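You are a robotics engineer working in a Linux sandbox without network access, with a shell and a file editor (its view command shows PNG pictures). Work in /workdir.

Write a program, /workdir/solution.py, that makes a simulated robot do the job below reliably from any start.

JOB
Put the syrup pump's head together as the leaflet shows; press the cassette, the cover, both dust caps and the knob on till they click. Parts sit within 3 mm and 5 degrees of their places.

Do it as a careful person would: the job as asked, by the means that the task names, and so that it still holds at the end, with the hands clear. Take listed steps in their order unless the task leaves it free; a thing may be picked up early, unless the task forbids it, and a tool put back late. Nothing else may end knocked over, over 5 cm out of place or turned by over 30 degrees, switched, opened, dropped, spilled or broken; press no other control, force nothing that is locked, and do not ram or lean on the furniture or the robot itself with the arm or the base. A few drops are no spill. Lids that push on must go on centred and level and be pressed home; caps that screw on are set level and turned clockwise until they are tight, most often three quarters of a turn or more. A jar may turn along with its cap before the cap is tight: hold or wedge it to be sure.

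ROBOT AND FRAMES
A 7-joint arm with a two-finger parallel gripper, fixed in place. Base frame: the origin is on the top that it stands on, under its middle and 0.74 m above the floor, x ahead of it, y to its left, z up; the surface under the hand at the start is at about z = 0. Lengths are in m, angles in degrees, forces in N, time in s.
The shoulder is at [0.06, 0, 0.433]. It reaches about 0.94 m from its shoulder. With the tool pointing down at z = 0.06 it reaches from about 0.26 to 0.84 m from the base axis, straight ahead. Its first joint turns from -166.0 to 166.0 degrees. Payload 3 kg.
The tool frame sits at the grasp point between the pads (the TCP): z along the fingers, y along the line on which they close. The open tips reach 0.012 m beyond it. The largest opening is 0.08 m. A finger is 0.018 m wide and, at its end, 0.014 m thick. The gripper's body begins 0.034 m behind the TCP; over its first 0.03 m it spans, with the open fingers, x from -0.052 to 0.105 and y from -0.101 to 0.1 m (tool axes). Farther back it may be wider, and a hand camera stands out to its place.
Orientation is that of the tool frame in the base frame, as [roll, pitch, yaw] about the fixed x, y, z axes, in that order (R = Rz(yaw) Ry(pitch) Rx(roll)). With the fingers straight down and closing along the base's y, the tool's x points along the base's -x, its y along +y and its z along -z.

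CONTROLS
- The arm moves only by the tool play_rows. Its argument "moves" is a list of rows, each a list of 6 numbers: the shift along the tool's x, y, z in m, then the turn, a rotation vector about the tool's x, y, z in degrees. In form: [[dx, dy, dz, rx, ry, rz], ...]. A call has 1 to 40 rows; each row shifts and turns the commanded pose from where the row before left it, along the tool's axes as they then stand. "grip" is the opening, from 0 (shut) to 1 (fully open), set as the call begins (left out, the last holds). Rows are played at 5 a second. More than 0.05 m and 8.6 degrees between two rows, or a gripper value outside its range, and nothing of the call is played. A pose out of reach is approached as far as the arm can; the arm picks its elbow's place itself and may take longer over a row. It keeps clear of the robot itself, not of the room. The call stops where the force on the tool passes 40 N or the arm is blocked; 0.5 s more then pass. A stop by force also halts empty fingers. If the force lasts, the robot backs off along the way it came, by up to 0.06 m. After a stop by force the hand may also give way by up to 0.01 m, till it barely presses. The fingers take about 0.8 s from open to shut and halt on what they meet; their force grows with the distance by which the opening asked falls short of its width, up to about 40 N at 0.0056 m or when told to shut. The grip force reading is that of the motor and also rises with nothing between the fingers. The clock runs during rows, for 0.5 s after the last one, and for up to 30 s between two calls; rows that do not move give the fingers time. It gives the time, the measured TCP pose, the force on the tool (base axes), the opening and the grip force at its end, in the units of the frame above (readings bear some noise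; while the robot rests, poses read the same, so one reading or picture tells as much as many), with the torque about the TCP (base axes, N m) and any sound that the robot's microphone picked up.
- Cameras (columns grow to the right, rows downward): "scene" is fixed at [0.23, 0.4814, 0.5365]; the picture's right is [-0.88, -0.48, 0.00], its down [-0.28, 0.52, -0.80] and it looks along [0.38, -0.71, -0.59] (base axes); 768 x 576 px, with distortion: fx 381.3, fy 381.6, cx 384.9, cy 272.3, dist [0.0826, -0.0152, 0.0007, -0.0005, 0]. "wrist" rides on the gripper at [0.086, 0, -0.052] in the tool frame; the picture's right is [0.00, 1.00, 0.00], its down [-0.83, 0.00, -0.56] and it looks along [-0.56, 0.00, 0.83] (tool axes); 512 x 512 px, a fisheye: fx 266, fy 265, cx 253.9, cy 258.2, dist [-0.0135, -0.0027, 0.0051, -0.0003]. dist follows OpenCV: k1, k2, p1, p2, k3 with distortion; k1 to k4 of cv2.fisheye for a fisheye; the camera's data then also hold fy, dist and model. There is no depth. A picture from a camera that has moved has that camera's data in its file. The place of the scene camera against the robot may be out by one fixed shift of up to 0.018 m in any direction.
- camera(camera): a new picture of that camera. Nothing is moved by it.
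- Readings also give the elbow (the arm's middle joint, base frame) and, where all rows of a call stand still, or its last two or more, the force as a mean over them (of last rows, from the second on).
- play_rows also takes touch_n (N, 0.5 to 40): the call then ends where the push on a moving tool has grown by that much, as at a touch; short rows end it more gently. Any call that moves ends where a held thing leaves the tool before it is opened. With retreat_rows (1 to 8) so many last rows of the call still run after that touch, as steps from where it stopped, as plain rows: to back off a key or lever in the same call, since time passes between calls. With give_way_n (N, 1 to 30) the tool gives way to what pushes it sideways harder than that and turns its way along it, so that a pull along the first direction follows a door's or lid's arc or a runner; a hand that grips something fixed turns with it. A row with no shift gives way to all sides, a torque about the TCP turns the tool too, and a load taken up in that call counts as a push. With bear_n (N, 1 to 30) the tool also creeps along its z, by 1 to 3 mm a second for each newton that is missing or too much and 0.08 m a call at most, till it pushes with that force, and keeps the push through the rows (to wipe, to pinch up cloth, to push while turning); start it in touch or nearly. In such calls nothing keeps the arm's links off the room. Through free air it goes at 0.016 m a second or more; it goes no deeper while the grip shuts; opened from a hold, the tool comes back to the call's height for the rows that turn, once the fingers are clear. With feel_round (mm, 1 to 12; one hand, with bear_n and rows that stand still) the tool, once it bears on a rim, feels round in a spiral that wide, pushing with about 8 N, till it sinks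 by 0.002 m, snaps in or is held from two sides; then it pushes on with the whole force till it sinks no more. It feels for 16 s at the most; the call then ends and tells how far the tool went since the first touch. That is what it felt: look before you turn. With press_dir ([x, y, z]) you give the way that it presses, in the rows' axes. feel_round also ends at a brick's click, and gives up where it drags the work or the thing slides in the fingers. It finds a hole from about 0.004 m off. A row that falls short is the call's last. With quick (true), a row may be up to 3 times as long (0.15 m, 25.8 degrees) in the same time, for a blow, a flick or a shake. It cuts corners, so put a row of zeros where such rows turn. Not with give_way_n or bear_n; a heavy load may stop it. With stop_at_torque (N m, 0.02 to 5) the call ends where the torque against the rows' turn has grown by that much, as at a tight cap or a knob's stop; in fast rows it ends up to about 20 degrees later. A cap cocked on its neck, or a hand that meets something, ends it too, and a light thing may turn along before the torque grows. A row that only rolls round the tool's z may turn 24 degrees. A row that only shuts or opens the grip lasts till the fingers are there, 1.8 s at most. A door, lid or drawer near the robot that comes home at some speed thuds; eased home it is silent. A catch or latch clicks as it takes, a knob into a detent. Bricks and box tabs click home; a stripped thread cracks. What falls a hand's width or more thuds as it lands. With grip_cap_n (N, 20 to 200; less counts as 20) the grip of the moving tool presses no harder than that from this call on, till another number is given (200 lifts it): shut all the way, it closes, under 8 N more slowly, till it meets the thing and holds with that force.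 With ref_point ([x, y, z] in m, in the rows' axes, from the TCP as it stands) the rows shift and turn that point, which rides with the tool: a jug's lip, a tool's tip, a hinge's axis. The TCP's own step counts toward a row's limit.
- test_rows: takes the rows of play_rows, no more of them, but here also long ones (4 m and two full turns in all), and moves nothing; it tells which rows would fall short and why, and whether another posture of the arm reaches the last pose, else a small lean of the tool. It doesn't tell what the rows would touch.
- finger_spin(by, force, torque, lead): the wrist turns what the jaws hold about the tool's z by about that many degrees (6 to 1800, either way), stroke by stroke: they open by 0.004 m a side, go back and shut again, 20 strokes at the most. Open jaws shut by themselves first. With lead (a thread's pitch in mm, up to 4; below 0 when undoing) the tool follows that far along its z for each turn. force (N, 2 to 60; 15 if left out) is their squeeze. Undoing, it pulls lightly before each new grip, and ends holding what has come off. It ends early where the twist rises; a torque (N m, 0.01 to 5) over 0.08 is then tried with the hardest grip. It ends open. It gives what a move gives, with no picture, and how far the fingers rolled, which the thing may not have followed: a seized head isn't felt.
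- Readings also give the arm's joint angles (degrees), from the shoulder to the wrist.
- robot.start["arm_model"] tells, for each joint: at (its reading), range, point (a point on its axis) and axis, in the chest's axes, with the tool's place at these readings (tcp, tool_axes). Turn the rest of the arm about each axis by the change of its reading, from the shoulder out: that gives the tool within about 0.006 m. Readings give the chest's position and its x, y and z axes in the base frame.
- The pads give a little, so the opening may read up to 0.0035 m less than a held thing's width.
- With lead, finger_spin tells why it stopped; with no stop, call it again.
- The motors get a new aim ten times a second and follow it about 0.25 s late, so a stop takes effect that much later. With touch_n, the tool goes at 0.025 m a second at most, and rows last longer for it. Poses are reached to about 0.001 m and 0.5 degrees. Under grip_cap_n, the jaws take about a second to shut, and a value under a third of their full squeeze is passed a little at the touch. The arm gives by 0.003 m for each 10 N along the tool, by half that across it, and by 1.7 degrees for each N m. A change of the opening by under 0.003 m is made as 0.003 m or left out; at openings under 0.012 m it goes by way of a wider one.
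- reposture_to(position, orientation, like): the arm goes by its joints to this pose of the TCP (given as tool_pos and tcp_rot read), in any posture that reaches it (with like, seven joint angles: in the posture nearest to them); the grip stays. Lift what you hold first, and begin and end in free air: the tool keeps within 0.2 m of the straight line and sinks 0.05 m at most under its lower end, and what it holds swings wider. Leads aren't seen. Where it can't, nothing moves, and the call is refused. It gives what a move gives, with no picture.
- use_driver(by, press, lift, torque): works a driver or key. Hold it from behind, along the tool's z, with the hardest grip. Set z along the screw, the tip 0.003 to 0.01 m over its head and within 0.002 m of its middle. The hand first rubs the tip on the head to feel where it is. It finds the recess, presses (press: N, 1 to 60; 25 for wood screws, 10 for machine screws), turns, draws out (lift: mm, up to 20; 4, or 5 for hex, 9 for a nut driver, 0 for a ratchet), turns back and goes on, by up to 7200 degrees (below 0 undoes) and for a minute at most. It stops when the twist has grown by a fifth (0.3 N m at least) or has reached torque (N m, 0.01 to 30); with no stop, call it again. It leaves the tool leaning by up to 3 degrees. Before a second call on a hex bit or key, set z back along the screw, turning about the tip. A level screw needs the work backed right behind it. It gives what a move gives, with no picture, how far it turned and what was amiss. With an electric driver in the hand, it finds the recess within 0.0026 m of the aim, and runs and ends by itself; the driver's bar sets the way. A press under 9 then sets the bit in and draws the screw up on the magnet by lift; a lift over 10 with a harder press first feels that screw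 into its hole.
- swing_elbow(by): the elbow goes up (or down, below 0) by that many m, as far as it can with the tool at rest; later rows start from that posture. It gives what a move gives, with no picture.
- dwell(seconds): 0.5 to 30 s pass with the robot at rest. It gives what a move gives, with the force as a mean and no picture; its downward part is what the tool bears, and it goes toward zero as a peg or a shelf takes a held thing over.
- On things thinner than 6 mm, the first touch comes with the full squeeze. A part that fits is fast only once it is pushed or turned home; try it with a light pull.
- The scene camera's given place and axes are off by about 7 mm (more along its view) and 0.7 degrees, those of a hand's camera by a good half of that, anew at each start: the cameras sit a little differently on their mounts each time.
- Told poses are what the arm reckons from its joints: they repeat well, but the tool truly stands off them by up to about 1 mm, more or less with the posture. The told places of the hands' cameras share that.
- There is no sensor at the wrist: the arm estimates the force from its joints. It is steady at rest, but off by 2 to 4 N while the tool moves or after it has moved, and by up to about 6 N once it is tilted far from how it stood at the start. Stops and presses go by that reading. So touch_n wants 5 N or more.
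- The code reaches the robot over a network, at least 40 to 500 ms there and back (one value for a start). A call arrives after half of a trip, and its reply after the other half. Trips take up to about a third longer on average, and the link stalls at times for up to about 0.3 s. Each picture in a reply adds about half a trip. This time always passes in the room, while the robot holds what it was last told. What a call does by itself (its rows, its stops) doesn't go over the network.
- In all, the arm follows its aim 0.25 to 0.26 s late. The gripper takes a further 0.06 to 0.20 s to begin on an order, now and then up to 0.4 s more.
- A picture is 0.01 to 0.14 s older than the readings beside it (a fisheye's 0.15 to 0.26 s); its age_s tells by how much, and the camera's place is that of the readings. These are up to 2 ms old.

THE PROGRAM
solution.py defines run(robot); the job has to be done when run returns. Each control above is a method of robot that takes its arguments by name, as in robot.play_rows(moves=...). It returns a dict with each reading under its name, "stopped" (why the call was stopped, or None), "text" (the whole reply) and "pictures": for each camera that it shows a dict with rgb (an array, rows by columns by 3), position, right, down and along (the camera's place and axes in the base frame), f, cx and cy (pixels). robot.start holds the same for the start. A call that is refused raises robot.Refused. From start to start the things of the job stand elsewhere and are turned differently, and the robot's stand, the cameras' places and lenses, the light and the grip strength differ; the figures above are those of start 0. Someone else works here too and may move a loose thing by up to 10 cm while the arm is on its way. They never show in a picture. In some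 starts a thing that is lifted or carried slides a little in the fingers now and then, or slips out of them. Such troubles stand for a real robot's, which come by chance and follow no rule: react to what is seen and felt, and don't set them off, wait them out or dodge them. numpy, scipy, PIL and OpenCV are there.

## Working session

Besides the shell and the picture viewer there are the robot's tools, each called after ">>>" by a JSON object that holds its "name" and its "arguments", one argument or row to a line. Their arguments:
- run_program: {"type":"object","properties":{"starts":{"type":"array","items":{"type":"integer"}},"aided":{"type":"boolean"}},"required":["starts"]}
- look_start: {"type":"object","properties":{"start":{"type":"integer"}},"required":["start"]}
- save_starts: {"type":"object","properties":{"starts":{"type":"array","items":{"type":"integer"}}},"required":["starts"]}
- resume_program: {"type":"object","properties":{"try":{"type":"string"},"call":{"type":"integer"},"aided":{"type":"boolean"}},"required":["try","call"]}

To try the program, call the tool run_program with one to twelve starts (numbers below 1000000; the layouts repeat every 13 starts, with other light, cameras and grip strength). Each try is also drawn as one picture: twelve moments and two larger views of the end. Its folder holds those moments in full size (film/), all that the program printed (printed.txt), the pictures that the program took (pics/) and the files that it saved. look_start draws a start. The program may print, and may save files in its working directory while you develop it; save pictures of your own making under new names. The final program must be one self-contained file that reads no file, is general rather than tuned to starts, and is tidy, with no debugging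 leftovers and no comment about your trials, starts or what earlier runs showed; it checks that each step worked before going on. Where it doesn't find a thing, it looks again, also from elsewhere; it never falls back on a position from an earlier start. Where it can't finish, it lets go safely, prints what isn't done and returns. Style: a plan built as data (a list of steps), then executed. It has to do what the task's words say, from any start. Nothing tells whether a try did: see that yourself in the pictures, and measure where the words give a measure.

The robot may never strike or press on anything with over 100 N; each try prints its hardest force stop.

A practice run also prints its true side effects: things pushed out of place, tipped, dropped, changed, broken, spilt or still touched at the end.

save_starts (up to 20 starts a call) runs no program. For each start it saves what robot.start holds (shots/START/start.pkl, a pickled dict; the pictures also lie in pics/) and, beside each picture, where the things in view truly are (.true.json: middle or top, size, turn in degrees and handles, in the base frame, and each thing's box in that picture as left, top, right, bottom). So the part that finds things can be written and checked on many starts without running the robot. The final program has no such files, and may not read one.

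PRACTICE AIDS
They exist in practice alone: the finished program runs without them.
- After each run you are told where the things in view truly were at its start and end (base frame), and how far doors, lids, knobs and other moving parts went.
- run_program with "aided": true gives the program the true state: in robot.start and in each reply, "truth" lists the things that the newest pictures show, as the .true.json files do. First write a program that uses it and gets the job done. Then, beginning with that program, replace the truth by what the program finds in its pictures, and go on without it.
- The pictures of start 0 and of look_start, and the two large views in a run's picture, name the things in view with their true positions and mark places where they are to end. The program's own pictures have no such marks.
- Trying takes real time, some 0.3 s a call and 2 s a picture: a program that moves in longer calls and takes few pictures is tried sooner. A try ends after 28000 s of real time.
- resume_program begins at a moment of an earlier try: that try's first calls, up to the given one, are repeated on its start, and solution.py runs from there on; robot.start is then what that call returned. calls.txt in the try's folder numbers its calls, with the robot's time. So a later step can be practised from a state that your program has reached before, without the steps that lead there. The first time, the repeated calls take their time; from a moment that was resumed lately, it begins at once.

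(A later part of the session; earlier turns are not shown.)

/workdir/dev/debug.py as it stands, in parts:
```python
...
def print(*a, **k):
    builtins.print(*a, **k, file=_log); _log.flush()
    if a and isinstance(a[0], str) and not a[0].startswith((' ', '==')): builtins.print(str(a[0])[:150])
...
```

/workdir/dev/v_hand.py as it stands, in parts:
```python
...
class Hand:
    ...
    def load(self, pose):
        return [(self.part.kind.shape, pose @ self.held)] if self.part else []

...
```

>>> {"name": "run_program", "arguments": {
  "starts": [101,102,103,104,105,106,107,108,109,110,111,112],
  "aided": true
}}

```text
start 101: the program ran to its end; ended at 722 s after 457 calls; force stops 1, the hardest at 40 N; side effects: none; picture: runs/018_start101/film.png
truly, at the start (base frame, m): pump drive middle [0.458, -0.068, 0.063], turned 179.0 degrees; pump rotor middle [0.633, -0.07, 0.027], turned 179.0 degrees; pump roller middle [0.729, 0.039, 0.019], turned 89.0 degrees; pump roller middle [0.674, 0.04, 0.019], turned 89.0 degrees; pump roller middle [0.619, 0.04, 0.019], turned 89.0 degrees; pump roller middle [0.564, 0.041, 0.019], turned 89.0 degrees; star plate middle [0.728, -0.071, 0.021], turned 179.0 degrees; tube cassette middle [0.253, -0.067, 0.035], turned 179.0 degrees; clear pump cover middle [0.195, 0.071, 0.023], turned 89.0 degrees; red dust cap middle [0.285, 0.07, 0.019], turned 89.0 degrees; yellow dust cap middle [0.34, 0.069, 0.019], turned 89.0 degrees; speed knob middle [0.42, 0.068, 0.019], turned 89.0 degrees; green parts board middle [0.459, -0.008, 0.01], turned 179.0 degrees
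truly, at the end (base frame, m): pump drive middle [0.458, -0.068, 0.063], turned 179.0 degrees; pump rotor middle [0.48, -0.08, 0.091], turned 179.0 degrees; pump roller middle [0.466, -0.093, 0.088], turned 85.0 degrees; pump roller middle [0.495, -0.065, 0.088], turned -137.0 degrees; star plate middle [0.481, -0.08, 0.099], turned 179.0 degrees; tube cassette middle [0.48, -0.072, 0.097], turned 179.0 degrees; clear pump cover middle [0.48, -0.08, 0.117], turned 145.0 degrees; red dust cap middle [0.512, -0.029, 0.12], turned 146.0 degrees; yellow dust cap middle [0.45, -0.029, 0.119], turned 89.0 degrees; speed knob middle [0.389, -0.031, 0.081], turned 164.0 degrees; green parts board middle [0.459, -0.008, 0.01], turned 179.0 degrees; dosing pump leaflet middle [0.178, -0.306, 0.133], turned 177.0 degrees; three line pump unit middle [0.43, -0.545, 0.03], turned 0.0 degrees; mixing block middle [0.618, -0.545, 0.03], turned 0.0 degrees

start 102: the program ran to its end; ended at 954 s after 473 calls; force stops 0; side effects: none; picture: runs/018_start102/film.png
truly, at the start (base frame, m): pump drive middle [0.48, -0.075, 0.063], turned -179.0 degrees; pump rotor middle [0.655, -0.071, 0.027], turned -179.0 degrees; pump roller middle [0.748, 0.041, 0.019], turned 91.0 degrees; pump roller middle [0.693, 0.04, 0.019], turned 91.0 degrees; pump roller middle [0.638, 0.039, 0.019], turned 91.0 degrees; pump roller middle [0.583, 0.037, 0.019], turned 91.0 degrees; star plate middle [0.75, -0.069, 0.021], turned -179.0 degrees; tube cassette middle [0.276, -0.082, 0.035], turned -179.0 degrees; clear pump cover middle [0.212, 0.053, 0.023], turned 91.0 degrees; red dust cap middle [0.302, 0.055, 0.019], turned 91.0 degrees; yellow dust cap middle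 [0.357, 0.057, 0.019], turned 91.0 degrees; speed knob middle [0.437, 0.059, 0.019], turned 91.0 degrees; green parts board middle [0.479, -0.015, 0.01], turned -179.0 degrees
truly, at the end (base frame, m): pump drive middle [0.481, -0.075, 0.063], turned -179.0 degrees; pump rotor middle [0.503, -0.087, 0.091], turned -180.0 degrees; star plate middle [0.504, -0.086, 0.099], turned -180.0 degrees; tube cassette middle [0.503, -0.079, 0.097], turned -179.0 degrees; clear pump cover middle [0.503, -0.087, 0.117], turned 151.0 degrees; red dust cap middle [0.533, -0.035, 0.12], turned 151.0 degrees; yellow dust cap middle [0.471, -0.036, 0.119], turned 91.0 degrees; speed knob middle [0.41, -0.041, 0.081], turned 167.0 degrees; green parts board middle [0.479, -0.015, 0.01], turned -179.0 degrees; dosing pump leaflet middle [0.144, -0.322, 0.133], turned -175.0 degrees; three line pump unit middle [0.43, -0.545, 0.03], turned 0.0 degrees; mixing block middle [0.618, -0.545, 0.03], turned 0.0 degrees
cover onto the cassette: the arm can't get there

start 103: the program ran to its end; ended at 983 s after 480 calls; force stops 0; side effects: none; picture: runs/018_start103/film.png
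truly, at the start (base frame, m): pump drive middle [0.453, -0.124, 0.063], turned 180.0 degrees; pump rotor middle [0.628, -0.125, 0.027], turned 180.0 degrees; pump roller middle [0.724, -0.015, 0.019], turned 90.0 degrees; pump roller middle [0.669, -0.015, 0.019], turned 90.0 degrees; pump roller middle [0.614, -0.015, 0.019], turned 90.0 degrees; pump roller middle [0.559, -0.014, 0.019], turned 90.0 degrees; star plate middle [0.723, -0.125, 0.021], turned 180.0 degrees; tube cassette middle [0.248, -0.125, 0.035], turned 180.0 degrees; clear pump cover middle [0.189, 0.013, 0.023], turned 90.0 degrees; red dust cap middle [0.279, 0.012, 0.019], turned 90.0 degrees; yellow dust cap middle [0.334, 0.012, 0.019], turned 90.0 degrees; speed knob middle [0.414, 0.011, 0.019], turned 90.0 degrees; green parts board middle [0.453, -0.064, 0.01], turned 180.0 degrees
truly, at the end (base frame, m): pump drive middle [0.453, -0.124, 0.063], turned 180.0 degrees; pump rotor middle [0.475, -0.136, 0.091], turned 179.0 degrees; pump roller middle [0.461, -0.15, 0.088], turned 58.0 degrees; pump roller middle [0.462, -0.122, 0.088], turned 109.0 degrees; star plate middle [0.476, -0.137, 0.099], turned 179.0 degrees; tube cassette middle [0.475, -0.128, 0.097], turned 180.0 degrees; clear pump cover middle [0.475, -0.136, 0.117], turned -166.0 degrees; red dust cap middle [0.506, -0.085, 0.119], turned 134.0 degrees; yellow dust cap middle [0.444, -0.085, 0.119], turned 89.0 degrees; speed knob middle [0.383, -0.088, 0.081], turned 165.0 degrees; green parts board middle [0.453, -0.064, 0.01], turned 180.0 degrees; dosing pump leaflet middle [0.239, -0.352, 0.133], turned 175.0 degrees; three line pump unit middle [0.43, -0.595, 0.03], turned 0.0 degrees; mixing block middle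 [0.618, -0.595, 0.03], turned 0.0 degrees
first roller onto its pin: the roller is not where it was
first roller onto its pin: the roller is not where it was

start 104: the program ran to its end; ended at 350 s after 188 calls; force stops 0; side effects: dp roller3 is still touched; picture: runs/018_start104/film.png
truly, at the start (base frame, m): pump drive middle [0.457, -0.07, 0.063], turned 179.0 degrees; pump rotor middle [0.632, -0.074, 0.027], turned 179.0 degrees; pump roller middle [0.729, 0.034, 0.019], turned 89.0 degrees; pump roller middle [0.675, 0.035, 0.019], turned 89.0 degrees; pump roller middle [0.62, 0.036, 0.019], turned 89.0 degrees; pump roller middle [0.565, 0.037, 0.019], turned 89.0 degrees; star plate middle [0.727, -0.076, 0.021], turned 179.0 degrees; tube cassette middle [0.252, -0.068, 0.035], turned 179.0 degrees; clear pump cover middle [0.195, 0.071, 0.023], turned 89.0 degrees; red dust cap middle [0.285, 0.069, 0.019], turned 89.0 degrees; yellow dust cap middle [0.34, 0.067, 0.019], turned 89.0 degrees; speed knob middle [0.42, 0.066, 0.019], turned 89.0 degrees; dosing pump leaflet middle [0.228, -0.306, 0.133], turned -178.0 degrees; green parts board middle [0.458, -0.01, 0.01], turned 179.0 degrees
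truly, at the end (base frame, m): pump drive middle [0.457, -0.07, 0.063], turned 179.0 degrees; pump rotor middle [0.479, -0.083, 0.091], turned 179.0 degrees; pump roller middle [0.494, -0.069, 0.088], turned -46.0 degrees; pump roller middle [0.493, -0.097, 0.088], turned 94.0 degrees; pump roller middle [0.465, -0.097, 0.088], turned 59.0 degrees; pump roller middle [0.515, 0.03, 0.207], turned 87.0 degrees; star plate middle [0.727, -0.076, 0.021], turned 179.0 degrees; tube cassette middle [0.252, -0.068, 0.035], turned 179.0 degrees; clear pump cover middle [0.195, 0.071, 0.023], turned 89.0 degrees; red dust cap middle [0.285, 0.069, 0.019], turned 89.0 degrees; yellow dust cap middle [0.34, 0.067, 0.019], turned 89.0 degrees; speed knob middle [0.42, 0.066, 0.019], turned 89.0 degrees; green parts board middle [0.458, -0.01, 0.01], turned 179.0 degrees
first roller onto its pin: the roller is not where it was
first roller onto its pin: the roller is not where it was
fourth roller onto its pin: the hand has no room at the seat
fourth roller onto its pin: the hand has no room at the seat
fourth roller onto its pin: the hand has no room at the seat
fourth roller onto its pin: the hand has no room at the seat
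fourth roller onto its pin: the hand has no room at the seat
fourth roller onto its pin: the hand has no room at the seat
Stopped: gave up after 6 tries. Not done:

start 105: the program ran to its end; ended at 879 s after 457 calls; force stops 0; side effects: none; picture: runs/018_start105/film.png
truly, at the start (base frame, m): pump drive middle [0.468, -0.077, 0.063], turned -180.0 degrees; pump rotor middle [0.643, -0.076, 0.027], turned -180.0 degrees; pump roller middle [0.737, 0.035, 0.019], turned 90.0 degrees; pump roller middle [0.682, 0.034, 0.019], turned 90.0 degrees; pump roller middle [0.627, 0.034, 0.019], turned 90.0 degrees; pump roller middle [0.572, 0.034, 0.019], turned 90.0 degrees; star plate middle [0.738, -0.075, 0.021], turned -180.0 degrees; tube cassette middle [0.263, -0.08, 0.035], turned -180.0 degrees; clear pump cover middle [0.202, 0.056, 0.023], turned 90.0 degrees; red dust cap middle [0.292, 0.057, 0.019], turned 90.0 degrees; yellow dust cap middle [0.347, 0.057, 0.019], turned 90.0 degrees; speed knob middle [0.427, 0.058, 0.019], turned 90.0 degrees; dosing pump leaflet middle [0.151, -0.301, 0.133], turned -179.0 degrees; green parts board middle [0.467, -0.017, 0.01], turned -180.0 degrees
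truly, at the end (base frame, m): pump drive middle [0.468, -0.077, 0.063], turned -180.0 degrees; pump rotor middle [0.49, -0.089, 0.091], turned -178.0 degrees; pump roller middle [0.477, -0.104, 0.088], turned 90.0 degrees; pump roller middle [0.504, -0.074, 0.088], turned 136.0 degrees; star plate middle [0.49, -0.089, 0.099], turned -179.0 degrees; tube cassette middle [0.49, -0.081, 0.097], turned -180.0 degrees; clear pump cover middle [0.49, -0.089, 0.117], turned 150.0 degrees; red dust cap middle [0.521, -0.038, 0.12], turned 90.0 degrees; yellow dust cap middle [0.459, -0.038, 0.12], turned 90.0 degrees; speed knob middle [0.398, -0.042, 0.081], turned 166.0 degrees; green parts board middle [0.468, -0.017, 0.01], turned -180.0 degrees; dosing pump leaflet middle [0.152, -0.301, 0.133], turned -179.0 degrees; three line pump unit middle [0.43, -0.545, 0.03], turned 0.0 degrees; mixing block middle [0.618, -0.545, 0.03], turned 0.0 degrees
cover onto the cassette: the arm can't get there

start 106: the program ran to its end; ended at 648 s after 442 calls; force stops 0; side effects: none; picture: runs/018_start106/film.png
truly, at the start (base frame, m): pump drive middle [0.477, -0.115, 0.063], turned -179.0 degrees; pump rotor middle [0.651, -0.113, 0.027], turned -179.0 degrees; pump roller middle [0.745, -0.001, 0.019], turned 91.0 degrees; pump roller middle [0.69, -0.002, 0.019], turned 91.0 degrees; pump roller middle [0.635, -0.003, 0.019], turned 91.0 degrees; pump roller middle [0.58, -0.004, 0.019], turned 91.0 degrees; star plate middle [0.746, -0.111, 0.021], turned -179.0 degrees; tube cassette middle [0.272, -0.12, 0.035], turned -179.0 degrees; clear pump cover middle [0.21, 0.016, 0.023], turned 91.0 degrees; red dust cap middle [0.3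, 0.018, 0.019], turned 91.0 degrees; yellow dust cap middle [0.355, 0.018, 0.019], turned 91.0 degrees; speed knob middle [0.435, 0.019, 0.019], turned 91.0 degrees; green parts board middle [0.476, -0.055, 0.01], turned -179.0 degrees
truly, at the end (base frame, m): pump drive middle [0.477, -0.115, 0.063], turned -179.0 degrees; pump rotor middle [0.499, -0.126, 0.091], turned -179.0 degrees; pump roller middle [0.484, -0.112, 0.088], turned 94.0 degrees; pump roller middle [0.513, -0.112, 0.088], turned 135.0 degrees; pump roller middle [0.513, -0.14, 0.088], turned 134.0 degrees; star plate middle [0.499, -0.126, 0.099], turned -180.0 degrees; tube cassette middle [0.499, -0.119, 0.097], turned -179.0 degrees; clear pump cover middle [0.499, -0.126, 0.118], turned -149.0 degrees; red dust cap middle [0.3, 0.018, 0.019], turned 91.0 degrees; yellow dust cap middle [0.355, 0.018, 0.019], turned 91.0 degrees; speed knob middle [0.435, 0.019, 0.019], turned 91.0 degrees; green parts board middle [0.476, -0.055, 0.01], turned -179.0 degrees; dosing pump leaflet middle [0.198, -0.336, 0.133], turned 177.0 degrees
rotor onto the shaft: the rotor is not where it was
rotor onto the shaft: the rotor is not where it was
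cover onto the cassette: the arm can't get there
cover onto the cassette: the arm can't get there
cover onto the cassette: the arm can't get there
cover onto the cassette: the arm can't get there
cover onto the cassette: the arm can't get there
cover onto the cassette: the arm can't get there
Stopped: gave up after 6 tries. Not done:

start 107: the program ran to its end; ended at 751 s after 464 calls; force stops 0; side effects: none; picture: runs/018_start107/film.png
truly, at the start (base frame, m): pump drive middle [0.461, -0.075, 0.063], turned 180.0 degrees; pump rotor middle [0.636, -0.076, 0.027], turned 180.0 degrees; pump roller middle [0.732, 0.033, 0.019], turned 90.0 degrees; pump roller middle [0.677, 0.034, 0.019], turned 90.0 degrees; pump roller middle [0.622, 0.034, 0.019], turned 90.0 degrees; pump roller middle [0.567, 0.034, 0.019], turned 90.0 degrees; star plate middle [0.731, -0.077, 0.021], turned 180.0 degrees; tube cassette middle [0.256, -0.075, 0.035], turned 180.0 degrees; clear pump cover middle [0.197, 0.062, 0.023], turned 90.0 degrees; red dust cap middle [0.287, 0.062, 0.019], turned 90.0 degrees; yellow dust cap middle [0.342, 0.061, 0.019], turned 90.0 degrees; speed knob middle [0.422, 0.061, 0.019], turned 90.0 degrees; green parts board middle [0.461, -0.015, 0.01], turned 180.0 degrees
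truly, at the end (base frame, m): pump drive middle [0.461, -0.075, 0.063], turned 180.0 degrees; pump rotor middle [0.483, -0.087, 0.091], turned 179.0 degrees; pump roller middle [0.498, -0.073, 0.088], turned -45.0 degrees; star plate middle [0.483, -0.088, 0.099], turned -180.0 degrees; tube cassette middle [0.483, -0.079, 0.097], turned 180.0 degrees; clear pump cover middle [0.483, -0.087, 0.117], turned 149.0 degrees; red dust cap middle [0.252, -0.017, 0.019], turned 91.0 degrees; yellow dust cap middle [0.342, 0.061, 0.019], turned 90.0 degrees; speed knob middle [0.422, 0.061, 0.019], turned 90.0 degrees; green parts board middle [0.462, -0.015, 0.01], turned 180.0 degrees
red cap onto the red port: the red cap is not where it was
red cap onto the red port: the arm can't get there
red cap onto the red port: the arm can't get there
red cap onto the red port: the arm can't get there
red cap onto the red port: the arm can't get there
red cap onto the red port: the arm can't get there
Stopped: gave up after 6 tries. Not done:

start 108: the program ran to its end; ended at 769 s after 469 calls; force stops 0; side effects: none; picture: runs/018_start108/film.png
truly, at the start (base frame, m): pump drive middle [0.46, -0.116, 0.063], turned -178.0 degrees; pump rotor middle [0.635, -0.11, 0.027], turned -178.0 degrees; pump roller middle [0.726, 0.002, 0.019], turned 92.0 degrees; pump roller middle [0.672, 0.001, 0.019], turned 92.0 degrees; pump roller middle [0.617, -0.001, 0.019], turned 92.0 degrees; pump roller middle [0.562, -0.003, 0.019], turned 92.0 degrees; star plate middle [0.73, -0.108, 0.021], turned -178.0 degrees; tube cassette middle [0.255, -0.124, 0.035], turned -178.0 degrees; clear pump cover middle [0.191, 0.011, 0.023], turned 92.0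 degrees; red dust cap middle [0.281, 0.014, 0.019], turned 92.0 degrees; yellow dust cap middle [0.336, 0.016, 0.019], turned 92.0 degrees; speed knob middle [0.416, 0.018, 0.019], turned 92.0 degrees; green parts board middle [0.458, -0.056, 0.01], turned -178.0 degrees
truly, at the end (base frame, m): pump drive middle [0.46, -0.116, 0.063], turned -178.0 degrees; pump rotor middle [0.483, -0.127, 0.091], turned -178.0 degrees; pump roller middle [0.497, -0.112, 0.088], turned 133.0 degrees; pump roller middle [0.468, -0.113, 0.088], turned 94.0 degrees; star plate middle [0.483, -0.127, 0.099], turned -178.0 degrees; tube cassette middle [0.482, -0.119, 0.097], turned -178.0 degrees; clear pump cover middle [0.482, -0.127, 0.117], turned -148.0 degrees; red dust cap middle [0.512, -0.075, 0.119], turned 152.0 degrees; yellow dust cap middle [0.45, -0.077, 0.119], turned 91.0 degrees; speed knob middle [0.389, -0.082, 0.081], turned 167.0 degrees; green parts board middle [0.458, -0.056, 0.01], turned -178.0 degrees; dosing pump leaflet middle [0.225, -0.344, 0.133], turned 177.0 degrees; mixing block middle [0.568, -0.595, 0.03], turned 0.0 degrees; three line pump unit middle [0.38, -0.595, 0.03], turned 0.0 degrees

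start 109: the program ran to its end; ended at 737 s after 442 calls; force stops 0; side effects: none; picture: runs/018_start109/film.png
truly, at the start (base frame, m): pump drive middle [0.499, -0.112, 0.063], turned 179.0 degrees; pump rotor middle [0.674, -0.115, 0.027], turned 179.0 degrees; pump roller middle [0.771, -0.007, 0.019], turned 89.0 degrees; pump roller middle [0.716, -0.006, 0.019], turned 89.0 degrees; pump roller middle [0.661, -0.005, 0.019], turned 89.0 degrees; pump roller middle [0.606, -0.004, 0.019], turned 89.0 degrees; star plate middle [0.769, -0.117, 0.021], turned 179.0 degrees; tube cassette middle [0.294, -0.111, 0.035], turned 179.0 degrees; clear pump cover middle [0.236, 0.027, 0.023], turned 89.0 degrees; red dust cap middle [0.326, 0.026, 0.019], turned 89.0 degrees; yellow dust cap middle [0.381, 0.025, 0.019], turned 89.0 degrees; speed knob middle [0.461, 0.023, 0.019], turned 89.0 degrees; green parts board middle [0.5, -0.052, 0.01], turned 179.0 degrees
truly, at the end (base frame, m): pump drive middle [0.499, -0.112, 0.063], turned 179.0 degrees; pump rotor middle [0.521, -0.125, 0.091], turned 179.0 degrees; star plate middle [0.522, -0.125, 0.099], turned 179.0 degrees; tube cassette middle [0.521, -0.117, 0.097], turned 179.0 degrees; clear pump cover middle [0.521, -0.125, 0.117], turned 164.0 degrees; red dust cap middle [0.553, -0.074, 0.119], turned 149.0 degrees; yellow dust cap middle [0.491, -0.073, 0.12], turned 89.0 degrees; speed knob middle [0.43, -0.075, 0.081], turned 164.0 degrees; green parts board middle [0.5, -0.052, 0.01], turned 179.0 degrees; dosing pump leaflet middle [0.122, -0.341, 0.133], turned -175.0 degrees; three line pump unit middle [0.43, -0.595, 0.03], turned 0.0 degrees; mixing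 block middle [0.618, -0.595, 0.03], turned 0.0 degrees

start 110: the program ran to its end; ended at 616 s after 374 calls; force stops 0; side effects: none; picture: runs/018_start110/film.png
truly, at the start (base frame, m): pump drive middle [0.301, -0.414, 0.063], turned 135.0 degrees; pump rotor middle [0.424, -0.537, 0.027], turned 135.0 degrees; pump roller middle [0.569, -0.527, 0.019], turned 45.0 degrees; pump roller middle [0.53, -0.488, 0.019], turned 45.0 degrees; pump roller middle [0.491, -0.449, 0.019], turned 45.0 degrees; pump roller middle [0.453, -0.41, 0.019], turned 45.0 degrees; star plate middle [0.491, -0.605, 0.021], turned 135.0 degrees; tube cassette middle [0.154, -0.27, 0.035], turned 135.0 degrees; clear pump cover middle [0.209, -0.131, 0.023], turned 45.0 degrees; red dust cap middle [0.272, -0.194, 0.019], turned 45.0 degrees; yellow dust cap middle [0.311, -0.233, 0.019], turned 45.0 degrees; speed knob middle [0.368, -0.29, 0.019], turned 45.0 degrees; green parts board middle [0.343, -0.371, 0.01], turned 135.0 degrees
truly, at the end (base frame, m): pump drive middle [0.301, -0.414, 0.063], turned 135.0 degrees; pump rotor middle [0.308, -0.438, 0.091], turned 137.0 degrees; pump roller middle [0.309, -0.458, 0.088], turned 93.0 degrees; star plate middle [0.308, -0.438, 0.099], turned 137.0 degrees; tube cassette middle [0.313, -0.432, 0.097], turned 135.0 degrees; clear pump cover middle [0.308, -0.438, 0.117], turned -15.0 degrees; red dust cap middle [0.272, -0.195, 0.019], turned 45.0 degrees; yellow dust cap middle [0.311, -0.233, 0.019], turned 45.0 degrees; speed knob middle [0.368, -0.29, 0.019], turned 45.0 degrees; green parts board middle [0.343, -0.371, 0.01], turned 135.0 degrees; dosing pump leaflet middle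 [-0.078, -0.364, 0.133], turned 136.0 degrees
fourth roller onto its pin: stopped in row 4: the held thing left the tool; the commanded pose is now the measured one
red cap onto the red port: the arm can't get there
red cap onto the red port: the arm can't get there
red cap onto the red port: the arm can't get there
red cap onto the red port: the arm can't get there
red cap onto the red port: the arm can't get there
red cap onto the red port: the arm can't get there
Stopped: gave up after 6 tries. Not done:

start 111: the program ran to its end; ended at 853 s after 460 calls; force stops 0; side effects: none; picture: runs/018_start111/film.png
truly, at the start (base frame, m): pump drive middle [0.497, -0.113, 0.063], turned 179.0 degrees; pump rotor middle [0.672, -0.115, 0.027], turned 179.0 degrees; pump roller middle [0.768, -0.006, 0.019], turned 89.0 degrees; pump roller middle [0.713, -0.005, 0.019], turned 89.0 degrees; pump roller middle [0.658, -0.005, 0.019], turned 89.0 degrees; pump roller middle [0.603, -0.004, 0.019], turned 89.0 degrees; star plate middle [0.767, -0.116, 0.021], turned 179.0 degrees; tube cassette middle [0.292, -0.112, 0.035], turned 179.0 degrees; clear pump cover middle [0.233, 0.026, 0.023], turned 89.0 degrees; red dust cap middle [0.323, 0.025, 0.019], turned 89.0 degrees; yellow dust cap middle [0.378, 0.024, 0.019], turned 89.0 degrees; speed knob middle [0.458, 0.023, 0.019], turned 89.0 degrees; dosing pump leaflet middle [0.185, -0.353, 0.133], turned 174.0 degrees; green parts board middle [0.497, -0.053, 0.01], turned 179.0 degrees
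truly, at the end (base frame, m): pump drive middle [0.497, -0.113, 0.063], turned 179.0 degrees; pump rotor middle [0.519, -0.125, 0.091], turned 179.0 degrees; pump roller middle [0.505, -0.138, 0.088], turned 87.0 degrees; pump roller middle [0.533, -0.111, 0.088], turned 133.0 degrees; star plate middle [0.519, -0.125, 0.099], turned 179.0 degrees; tube cassette middle [0.519, -0.117, 0.097], turned 179.0 degrees; clear pump cover middle [0.519, -0.125, 0.117], turned 165.0 degrees; red dust cap middle [0.55, -0.074, 0.12], turned 149.0 degrees; yellow dust cap middle [0.488, -0.073, 0.119], turned 89.0 degrees; speed knob middle [0.427, -0.076, 0.081], turned 164.0 degrees; green parts board middle [0.497, -0.053, 0.01], turned 179.0 degrees; dosing pump leaflet middle [0.185, -0.353, 0.133], turned 174.0 degrees; three line pump unit middle [0.43, -0.595, 0.03], turned 0.0 degrees; mixing block middle [0.618, -0.595, 0.03], turned 0.0 degrees
second roller onto its pin: the roller is not where it was
second roller onto its pin: the roller is not where it was

start 112: the program ran to its end; ended at 657 s after 391 calls; force stops 0; side effects: none; picture: runs/018_start112/film.png
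truly, at the start (base frame, m): pump drive middle [0.469, -0.069, 0.063], turned 179.0 degrees; pump rotor middle [0.644, -0.072, 0.027], turned 179.0 degrees; pump roller middle [0.742, 0.035, 0.019], turned 89.0 degrees; pump roller middle [0.687, 0.037, 0.019], turned 89.0 degrees; pump roller middle [0.632, 0.038, 0.019], turned 89.0 degrees; pump roller middle [0.577, 0.039, 0.019], turned 89.0 degrees; star plate middle [0.739, -0.075, 0.021], turned 179.0 degrees; tube cassette middle [0.264, -0.066, 0.035], turned 179.0 degrees; clear pump cover middle [0.207, 0.072, 0.023], turned 89.0 degrees; red dust cap middle [0.297, 0.07, 0.019], turned 89.0 degrees; yellow dust cap middle [0.352, 0.069, 0.019], turned 89.0 degrees; speed knob middle [0.432, 0.067, 0.019], turned 89.0 degrees; green parts board middle [0.471, -0.009, 0.01], turned 179.0 degrees
truly, at the end (base frame, m): pump drive middle [0.469, -0.069, 0.063], turned 179.0 degrees; pump rotor middle [0.492, -0.082, 0.091], turned 179.0 degrees; pump roller middle [0.506, -0.067, 0.088], turned -50.0 degrees; pump roller middle [0.506, -0.096, 0.088], turned 89.0 degrees; pump roller middle [0.478, -0.096, 0.088], turned 108.0 degrees; pump roller middle [0.477, -0.067, 0.088], turned -47.0 degrees; star plate middle [0.492, -0.082, 0.099], turned 178.0 degrees; tube cassette middle [0.491, -0.073, 0.097], turned 179.0 degrees; clear pump cover middle [0.207, 0.072, 0.023], turned 89.0 degrees; red dust cap middle [0.297, 0.07, 0.019], turned 89.0 degrees; yellow dust cap middle [0.352, 0.069, 0.019], turned 89.0 degrees; speed knob middle [0.432, 0.067, 0.019], turned 89.0 degrees; green parts board middle [0.471, -0.009, 0.01], turned 179.0 degrees
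first roller onto its pin: stopped in row 12: the held thing left the tool; the commanded pose is now the measured one
cassette onto the posts: the cassette is not where it was
cover onto the cassette: the arm can't get there
cover onto the cassette: the arm can't get there
cover onto the cassette: the arm can't get there
cover onto the cassette: the arm can't get there
cover onto the cassette: the arm can't get there
cover onto the cassette: the arm can't get there
Stopped: gave up after 6 tries. Not done:
```

```bash
cd /workdir/runs; for s in 106 112; do echo "=== $s"; f=018_start$s/log.txt; n=$(grep -n "can't get there" $f | head -1 | cut -d: -f1); sed -n "$((n-12)),$((n+14))p" $f | cut -c1-250; done
```

```text
=== 106
  no way to (497.92 -106.58 168.66 yaw 91.12 tilt 0.00)
  no way to (478.32 -126.97 168.66 yaw -178.88 tilt 0.00)
  no way to (497.72 -96.58 168.66 yaw -88.88 tilt 0.00)
  no way to (518.31 -126.19 218.66 yaw 1.12 tilt 0.00)
  no way to (497.92 -106.58 218.66 yaw 91.12 tilt 0.00)
  no way to (478.32 -126.97 218.66 yaw -178.88 tilt 0.00)
  no way to (497.72 -96.58 218.66 yaw -88.88 tilt 0.00)
   . t585.4 p[ 467.5 -127.   168.5] e[-0.8  0.2 -0.2] r[ 0.1 -0.1 -0. ] F[-1.3  0.3 -2. ] o26.9 J[-29, 33, 16, 116, 164, -33, -184]
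   view 89
  seated (0.05 -0.20 1.78 yaw 0.00 tilt 0.00) [0.85, 0.91]
   . t587.6 p[ 467.4 -127.   168.4] e[-0.1  0.  -0.1] r[-0.1 -0.5 -0. ] F[-1.1  0.9 -0.9] o0.0 J[-29, 33, 16, 116, 164, -32, -184]
  no way to (498.31 -126.58 155.76 yaw 1.20 tilt 0.00)
cover onto the cassette: the arm can't get there
   . t589.7 p[ 467.3 -127.   168.4] e[-0.2  0.  -0.1] r[-0.1 -0.5 -0. ] F[-1.1  0.9 -0.9] o5.9 J[-29, 33, 16, 116, 164, -32, -184]
   . t591.3 p[ 467.2 -127.   167.4] e[ -0.1   0.  -31. ] r[0. 0. 0.] F[-1.7 -1.2  0.8] o5.9 J[-29, 33, 16, 116, 164, -32, -184] out of reach, approached as far as the arm can: row 1 (row 1: joint 5, 6 at its end (1 is at the shoulder); short by 0.008
== cover onto the cassette
   view 90
  no way to (568.30 -125.23 168.66 yaw 1.10 tilt 0.00)
  no way to (568.30 -125.23 218.66 yaw 1.10 tilt 0.00)
  no way to (496.97 -56.59 168.66 yaw 91.10 tilt 0.00)
  no way to (499.66 -196.57 168.66 yaw -88.90 tilt 0.00)
  no way to (518.31 -126.19 168.66 yaw 1.10 tilt 0.00)
  no way to (496.97 -56.59 218.66 yaw 91.10 tilt 0.00)
  no way to (499.66 -196.57 218.66 yaw -88.90 tilt 0.00)
  no way to (518.31 -126.19 218.66 yaw 1.10 tilt 0.00)
  no way to (497.93 -106.58 168.66 yaw 91.10 tilt 0.00)
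  no way to (478.31 -126.96 168.66 yaw -178.90 tilt 0.00)
=== 112
   . t505.9 p[490.7 -81.1 122.6] e[-0.4 -0.1  0.1] r[0. 0. 0.] F[-0.9 -0.9  1.1] o66.6 J[14, 25, -18, 145, 33, 14, -124]
  pressed True 0.4404431413225609
   . t507.7 p[490.1 -81.1 152.1] e[-1.  -0.1 -0.4] r[-0.  -0.1  0. ] F[0.7 0.4 0.4] o66.3 J[18, 20, -24, 147, 27, 17, -119]
   view 84
   . t510.9 p[492.4  13.4 174.7] e[-1.1 -0.3 -0.4] r[-0.1 -0.1  0. ] F[-0.4  0.4  0. ] o66.3 J[31, 14, -26, 149, 19, 19, -101]
   view 85
  seated (0.35 -0.04 -0.23 yaw 0.03 tilt 0.00) [0.89, 0.91]
== cover onto the cassette
   . t515.7 p[257.9 119.7  67.5] e[-0.3 -0.3  1.4] r[ 0.2  0.4 -0.1] F[ 0.   0.2 -0.5] o66.3 J[-4, 43, 41, 167, 57, -32, -66]
   view 86
   . t518.2 p[257.9 119.7  67.4] e[ 0.   0.  -0.1] r[-0.  -0.   0.1] F[ 0.   0.  -0.4] o31.5 J[-4, 43, 41, 167, 57, -32, -66]
   . t524.4 p[474.2 -18.2 235. ] e[-18.2  13.1  -7.1] r[ 0.3 -0.3 15. ] F[ 0.  -0.3 -0.3] o31.5 J[50, 0, -53, 154, 0, 26, 118] out of reach, approached as far as the arm can: row 25 (row 25: joint 7 at its end (1 is at the shoulder); short by 0.013 m
cover onto the cassette: the arm can't get there
   . t526.2 p[474.1 -18.1 234.9] e[-0.1  0.1 -0.1] r[-0. -0.  0.] F[-0.2 -0.3 -0.3] o38.5 J[50, 0, -53, 154, 0, 26, 118]
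   . t530.7 p[474.4 -18.3 265.1] e[ 0.3 -0.2  0.2] r[-0. -0.  0.] F[-1.2  0.1  0.3] o38.5 J[-67, -12, 68, 153, 21, 34, 103]
== cover onto the cassette
   . t533.4 p[492.5 -31.2 243.3] e[0.1 0.1 1.2] r[-0.3  0.  -0.4] F[ 0.  -1.2  1. ] o38.5 J[-100, -10, 99, 150, 20, 30, 118]
   . t536.0 p[492.9 -30.9 243.3] e[0. 0. 0.] r[0. 0. 0.] F[-0.5 -0.1  0.2] o38.5 J[-92, -75, 90, 143, 80, 78, 82]
   . t543.1 p[257.7 120.9  66.4] e[-0.3  0.5  0.1] r[ 0.1 -0.1  0.1] F[-0.1 -0.6  0.1] o38.5 J[-42, -72, 127, 166, 120, 64, -72]
   view 87
   . t545.4 p[257.7 120.9  66.3] e[ 0.   0.  -0.1] r[-0. -0.  0.] F[-0.1 -0.5  0.3] o31.5 J[-42, -72, 127, 166, 120, 64, -72]
   . t552.4 p[491.7 -32.6 242. ] e[-0.7 -1.3 -0.1] r[ 0.1 -0.  -0.1] F[-0.2  0.7  0.2] o31.5 J[-93, -74, 90, 143, 80, 77, 82]
   . t553.3 p[491.7 -32.6 242. ] e[0. 0. 0.] r[0. 0. 0.] F[ 0.   0.1 -1.1] o31.5 J[-93, -76, 90, 143, 81, 79, 81]
  no way to (213.52 77.17 58.94 yaw -136.15 tilt 20.00)
  grasp (0.00 0.00 26.00 yaw 45.00 tilt 20.00) False
  no way to (492.43 -31.29 242.06 yaw -151.15 tilt 0.00)
cover onto the cassette: the arm can't get there
```

```bash
cd /workdir/runs; for s in 107 110; do echo "=== $s"; f=018_start$s/log.txt; n=$(grep -n "can't get there" $f | head -1 | cut -d: -f1); sed -n "$((n-12)),$((n+12))p" $f | cut -c1-250; done
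```

```text
=== 107
  no way to (641.23 -14.50 160.00 yaw 179.46 tilt 0.00)
  no way to (661.51 15.31 160.00 yaw -90.54 tilt 0.00)
  no way to (681.23 -14.88 210.00 yaw -0.54 tilt 0.00)
  no way to (661.42 5.31 210.00 yaw 89.46 tilt 0.00)
  no way to (641.23 -14.50 210.00 yaw 179.46 tilt 0.00)
  no way to (661.51 15.31 210.00 yaw -90.54 tilt 0.00)
  no way to (631.23 -14.41 160.00 yaw -0.54 tilt 0.00)
  no way to (660.95 -44.69 160.00 yaw 89.46 tilt 0.00)
  no way to (691.23 -14.97 160.00 yaw 179.46 tilt 0.00)
  no way to (631.23 -14.41 210.00 yaw -0.54 tilt 0.00)
  no way to (660.95 -44.69 210.00 yaw 89.46 tilt 0.00)
  no way to (691.23 -14.97 210.00 yaw 179.46 tilt 0.00)
red cap onto the red port: the arm can't get there
   . t690.7 p[354.5  79.4  92.4] e[0.  0.2 0.2] r[ 0.1 -0.2  0. ] F[-1.6  0.2  1.5] o13.0 J[-2, 30, 30, 153, 91, -15, -81]
   . t692.8 p[354.7  78.9 123. ] e[ 0.2 -0.5  0.6] r[ 0. -0. -0.] F[-1.   1.9  0.1] o13.0 J[-14, 29, 41, 148, 113, -20, -106]
== red cap onto the red port
  no way to (660.57 -84.69 160.00 yaw -90.54 tilt 0.00)
  no way to (660.57 -84.69 210.00 yaw -90.54 tilt 0.00)
  no way to (731.23 -15.35 160.00 yaw -0.54 tilt 0.00)
  no way to (661.89 55.31 160.00 yaw 89.46 tilt 0.00)
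  no way to (591.23 -14.03 160.00 yaw 179.46 tilt 0.00)
  no way to (661.04 -34.69 160.00 yaw -90.54 tilt 0.00)
  no way to (731.23 -15.35 210.00 yaw -0.54 tilt 0.00)
  no way to (661.89 55.31 210.00 yaw 89.46 tilt 0.00)
  no way to (591.23 -14.03 210.00 yaw 179.46 tilt 0.00)
=== 110
   . t578.2 p[ 308.6 -438.1  143.1] e[ 0.5 -1.4  8.6] r[-0.1 -0.1  0. ] F[-1.1  4.4 21.7] o0.0 J[-47, 26, -11, 135, 14, 20, 65]
   . t579.5 p[ 308.4 -437.6  142.3] e[ 0.4 -1.3  9.3] r[-0.1 -0.1  0. ] F[-2.3  3.4 22. ] o0.0 J[-47, 26, -11, 135, 14, 20, 65] heard: snap
   . t580.6 p[ 308.4 -437.6  142.4] e[0.  0.  0.1] r[-0. -0. -0.] F[1.1 0.  0.9] o0.0 J[-47, 26, -11, 135, 14, 20, 65]
  pressed True 0.7609361202843274
   . t582.5 p[ 308.4 -437.4  171.8] e[ 0.   0.2 -0.5] r[-0. -0. -0.] F[ 0.5 -0.8 -0.2] o0.0 J[-45, 21, -13, 136, 12, 24, 67]
   view 95
   . t585.4 p[ 257.5 -486.7  168.5] e[ 0.4 -0.3 -0. ] r[-0.1  0.1  0. ] F[ 0.6  0.3 -0.3] o0.0 J[-52, 24, -14, 132, 14, 25, 58]
   view 96
  seated (0.14 -0.15 0.92 yaw 0.00 tilt 0.00) [0.95, 0.54]
== red cap onto the red port
   . t594.6 p[ 213.  -168.    67.7] e[ 0.5 -0.1  0.5] r[-0.  -0.2 -0. ] F[ 0.4 -0.8  0.3] o0.0 J[-16, 41, -40, 166, -60, -30, -136]
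   . t595.4 p[ 212.6 -167.6   67.5] e[ 1.3 -8.1  5.8] r[ 0.1 -0.2 -7.4] F[ 0.5 -1.1  0.3] o0.0 J[-16, 41, -40, 166, -60, -30, -136] out of reach, approached as far as the arm can: row 1 (row 1: the arm would meet the robot's body; short by 0.009 m an
red cap onto the red port: the arm can't get there
   . t597.2 p[ 212.6 -167.6   67.5] e[0. 0. 0.] r[-0. -0. -0.] F[ 0.6 -1.1  0.4] o5.9 J[-16, 41, -40, 166, -60, -30, -136]
   . t599.1 p[ 212.7 -167.9   97.6] e[ 0.1 -0.3  0.1] r[-0.2 -0.1  0. ] F[ 1.6 -0.2 -0.3] o5.9 J[-23, 35, -35, 150, -124, -22, -74]
== red cap onto the red port
  no way to (342.56 -402.28 242.29 yaw 149.89 tilt 0.00)
red cap onto the red port: the arm can't get there
   . t601.2 p[ 212.7 -167.9   97.5] e[ 0.1 -0.3  0. ] r[-0.2  0.   0. ] F[ 1.4 -0.2 -0.4] o13.0 J[-23, 35, -35, 150, -124, -22, -74]
   . t603.0 p[ 212.1 -167.8  127.5] e[-0.6  0.1  0. ] r[-0.1 -0.1 -0.2] F[ 2.4 -0.1 -0.6] o13.0 J[-12, 36, -45, 147, -132, -32, -64]
== red cap onto the red port
  no way to (342.56 -402.28 242.29 yaw 149.89 tilt 0.00)
red cap onto the red port: the arm can't get there
   . t605.1 p[ 212.1 -167.8  127.4] e[-0.6  0.1 -0.1] r[-0.1 -0.1 -0.2] F[ 2.3  0.  -0.7] o20.1 J[-12, 36, -45, 147, -132, -32, -64]
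   . t606.9 p[ 212.5 -168.   157.5] e[ 0.4 -0.2  0.1] r[-0.2  0.1  0.3] F[ 1.5 -1.2 -0.4] o20.1 J[-26, 28, -27, 143, -159, -33, -34]
```

```bash
cd /workdir; ls shots | head -50; cat > dev/t.py <<'E'
from lib import *
import re
for s in (0,5,18):
    st=pickle.load(open(f'/workdir/shots/{s}/start.pkl','rb'))
    m=st['arm_model']; print(s, st['chest position'], st['chest axes'], st['tool_pos'], st['tcp_rot'])
    for k,v in m.items(): print('  ',k,v)
E
cd dev; python3 t.py; grep -n -i 'swing_elbow' -r old/*/ 2>/dev/null | head -3
```

```text
0
1
10
11
12
13
14
15
16
17
18
19
2
20
21
22
23
24
25
26
27
28
29
3
30
31
32
4
5
6
7
8
9
0 [-0.0002, -0.0001, 0.4329] [[1.0, 0.0004, 0.0], [-0.0004, 1.0, 0.0], [0.0, 0.0, 1.0]] [0.2915, -0.2897, 0.2991] [180.0, 0.0, -180.0]
   at [-51.36, -17.78, -0.02, 160.01, -0.02, 37.73, -51.36]
   range [[-164.0, 164.0], [-99.0, 99.0], [-164.0, 164.0], [6.0, 174.0], [-164.0, 164.0], [-33.0, 179.0], [-209.0, 119.0]]
   point [[0.06, 0.0, 0.0], [0.06, 0.0, 0.0], [-0.0003, 0.0754, 0.3009], [0.0488, 0.014, 0.3261], [0.2363, -0.2207, 0.0731], [0.2363, -0.2207, 0.0731], [0.2913, -0.2895, -0.0338]]
   axis [[0.0, 0.0, 1.0], [0.781, 0.6245, 0.0], [-0.1907, 0.2385, 0.9522], [0.7812, 0.6243, 0.0001], [0.3824, -0.4785, -0.7905], [0.781, 0.6245, -0.0002], [0.0004, -0.0007, -1.0]]
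   slides [False, False, False, False, False, False, False]
   tcp [0.2914, -0.2896, -0.1338]
   tool_axes [[-1.0, -0.0002, -0.0004], [-0.0002, 1.0, -0.0007], [0.0004, -0.0007, -1.0]]
5 [0.0001, -0.0, 0.4329] [[1.0, 0.0004, 0.0], [-0.0004, 1.0, 0.0], [0.0, 0.0, 1.0]] [0.4802, -0.0682, 0.3529] [-180.0, 0.0, -180.0]
   at [-2.2, -14.82, -7.09, 147.38, -2.45, 47.4, -7.38]
   range [[-164.0, 164.0], [-99.0, 99.0], [-164.0, 164.0], [6.0, 174.0], [-164.0, 164.0], [-33.0, 179.0], [-209.0, 119.0]]
   point [[0.06, 0.0, 0.0], [0.06, 0.0, 0.0], [-0.0208, 0.0031, 0.3055], [0.0579, -0.0101, 0.3265], [0.393, -0.0571, 0.127], [0.393, -0.0571, 0.127], [0.4802, -0.0684, 0.0199]]
   axis [[0.0, 0.0, 1.0], [0.0383, 0.9993, 0.0], [-0.2556, 0.0098, 0.9667], [0.1572, 0.9871, 0.0316], [0.7295, -0.0945, -0.6774], [0.1286, 0.9917, 0.0001], [-0.0007, 0.0002, -1.0]]
   slides [False, False, False, False, False, False, False]
   tcp [0.4801, -0.0684, -0.0801]
   tool_axes [[-1.0, 0.0001, 0.0007], [0.0001, 1.0, 0.0002], [-0.0007, 0.0002, -1.0]]
18 [-0.0001, 0.0001, 0.433] [[1.0, 0.0004, 0.0], [-0.0004, 1.0, 0.0], [0.0, 0.0, 1.0]] [0.4227, 0.1314, 0.3115] [180.0, 0.0, -180.0]
   at [18.43, -16.82, 1.55, 156.79, 0.69, 40.01, 19.36]
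   range [[-164.0, 164.0], [-99.0, 99.0], [-164.0, 164.0], [6.0, 174.0], [-164.0, 164.0], [-33.0, 179.0], [-209.0, 119.0]]
   point [[0.06, 0.0, 0.0], [0.06, 0.0, 0.0], [-0.0267, -0.0289, 0.3025], [0.0474, -0.0018, 0.3264], [0.3397, 0.102, 0.0854], [0.3397, 0.102, 0.0854], [0.4227, 0.1312, -0.0216]]
   axis [[0.0, 0.0, 1.0], [-0.3161, 0.9487, 0.0], [-0.2745, -0.0915, 0.9572], [-0.3406, 0.9402, -0.0078], [0.6067, 0.2134, -0.7658], [-0.3319, 0.9433, 0.0], [0.0004, 0.0001, -1.0]]
   slides [False, False, False, False, False, False, False]
   tcp [0.4228, 0.1312, -0.1216]
   tool_axes [[-1.0, -0.0004, -0.0004], [-0.0004, 1.0, 0.0001], [0.0004, 0.0001, -1.0]]
```

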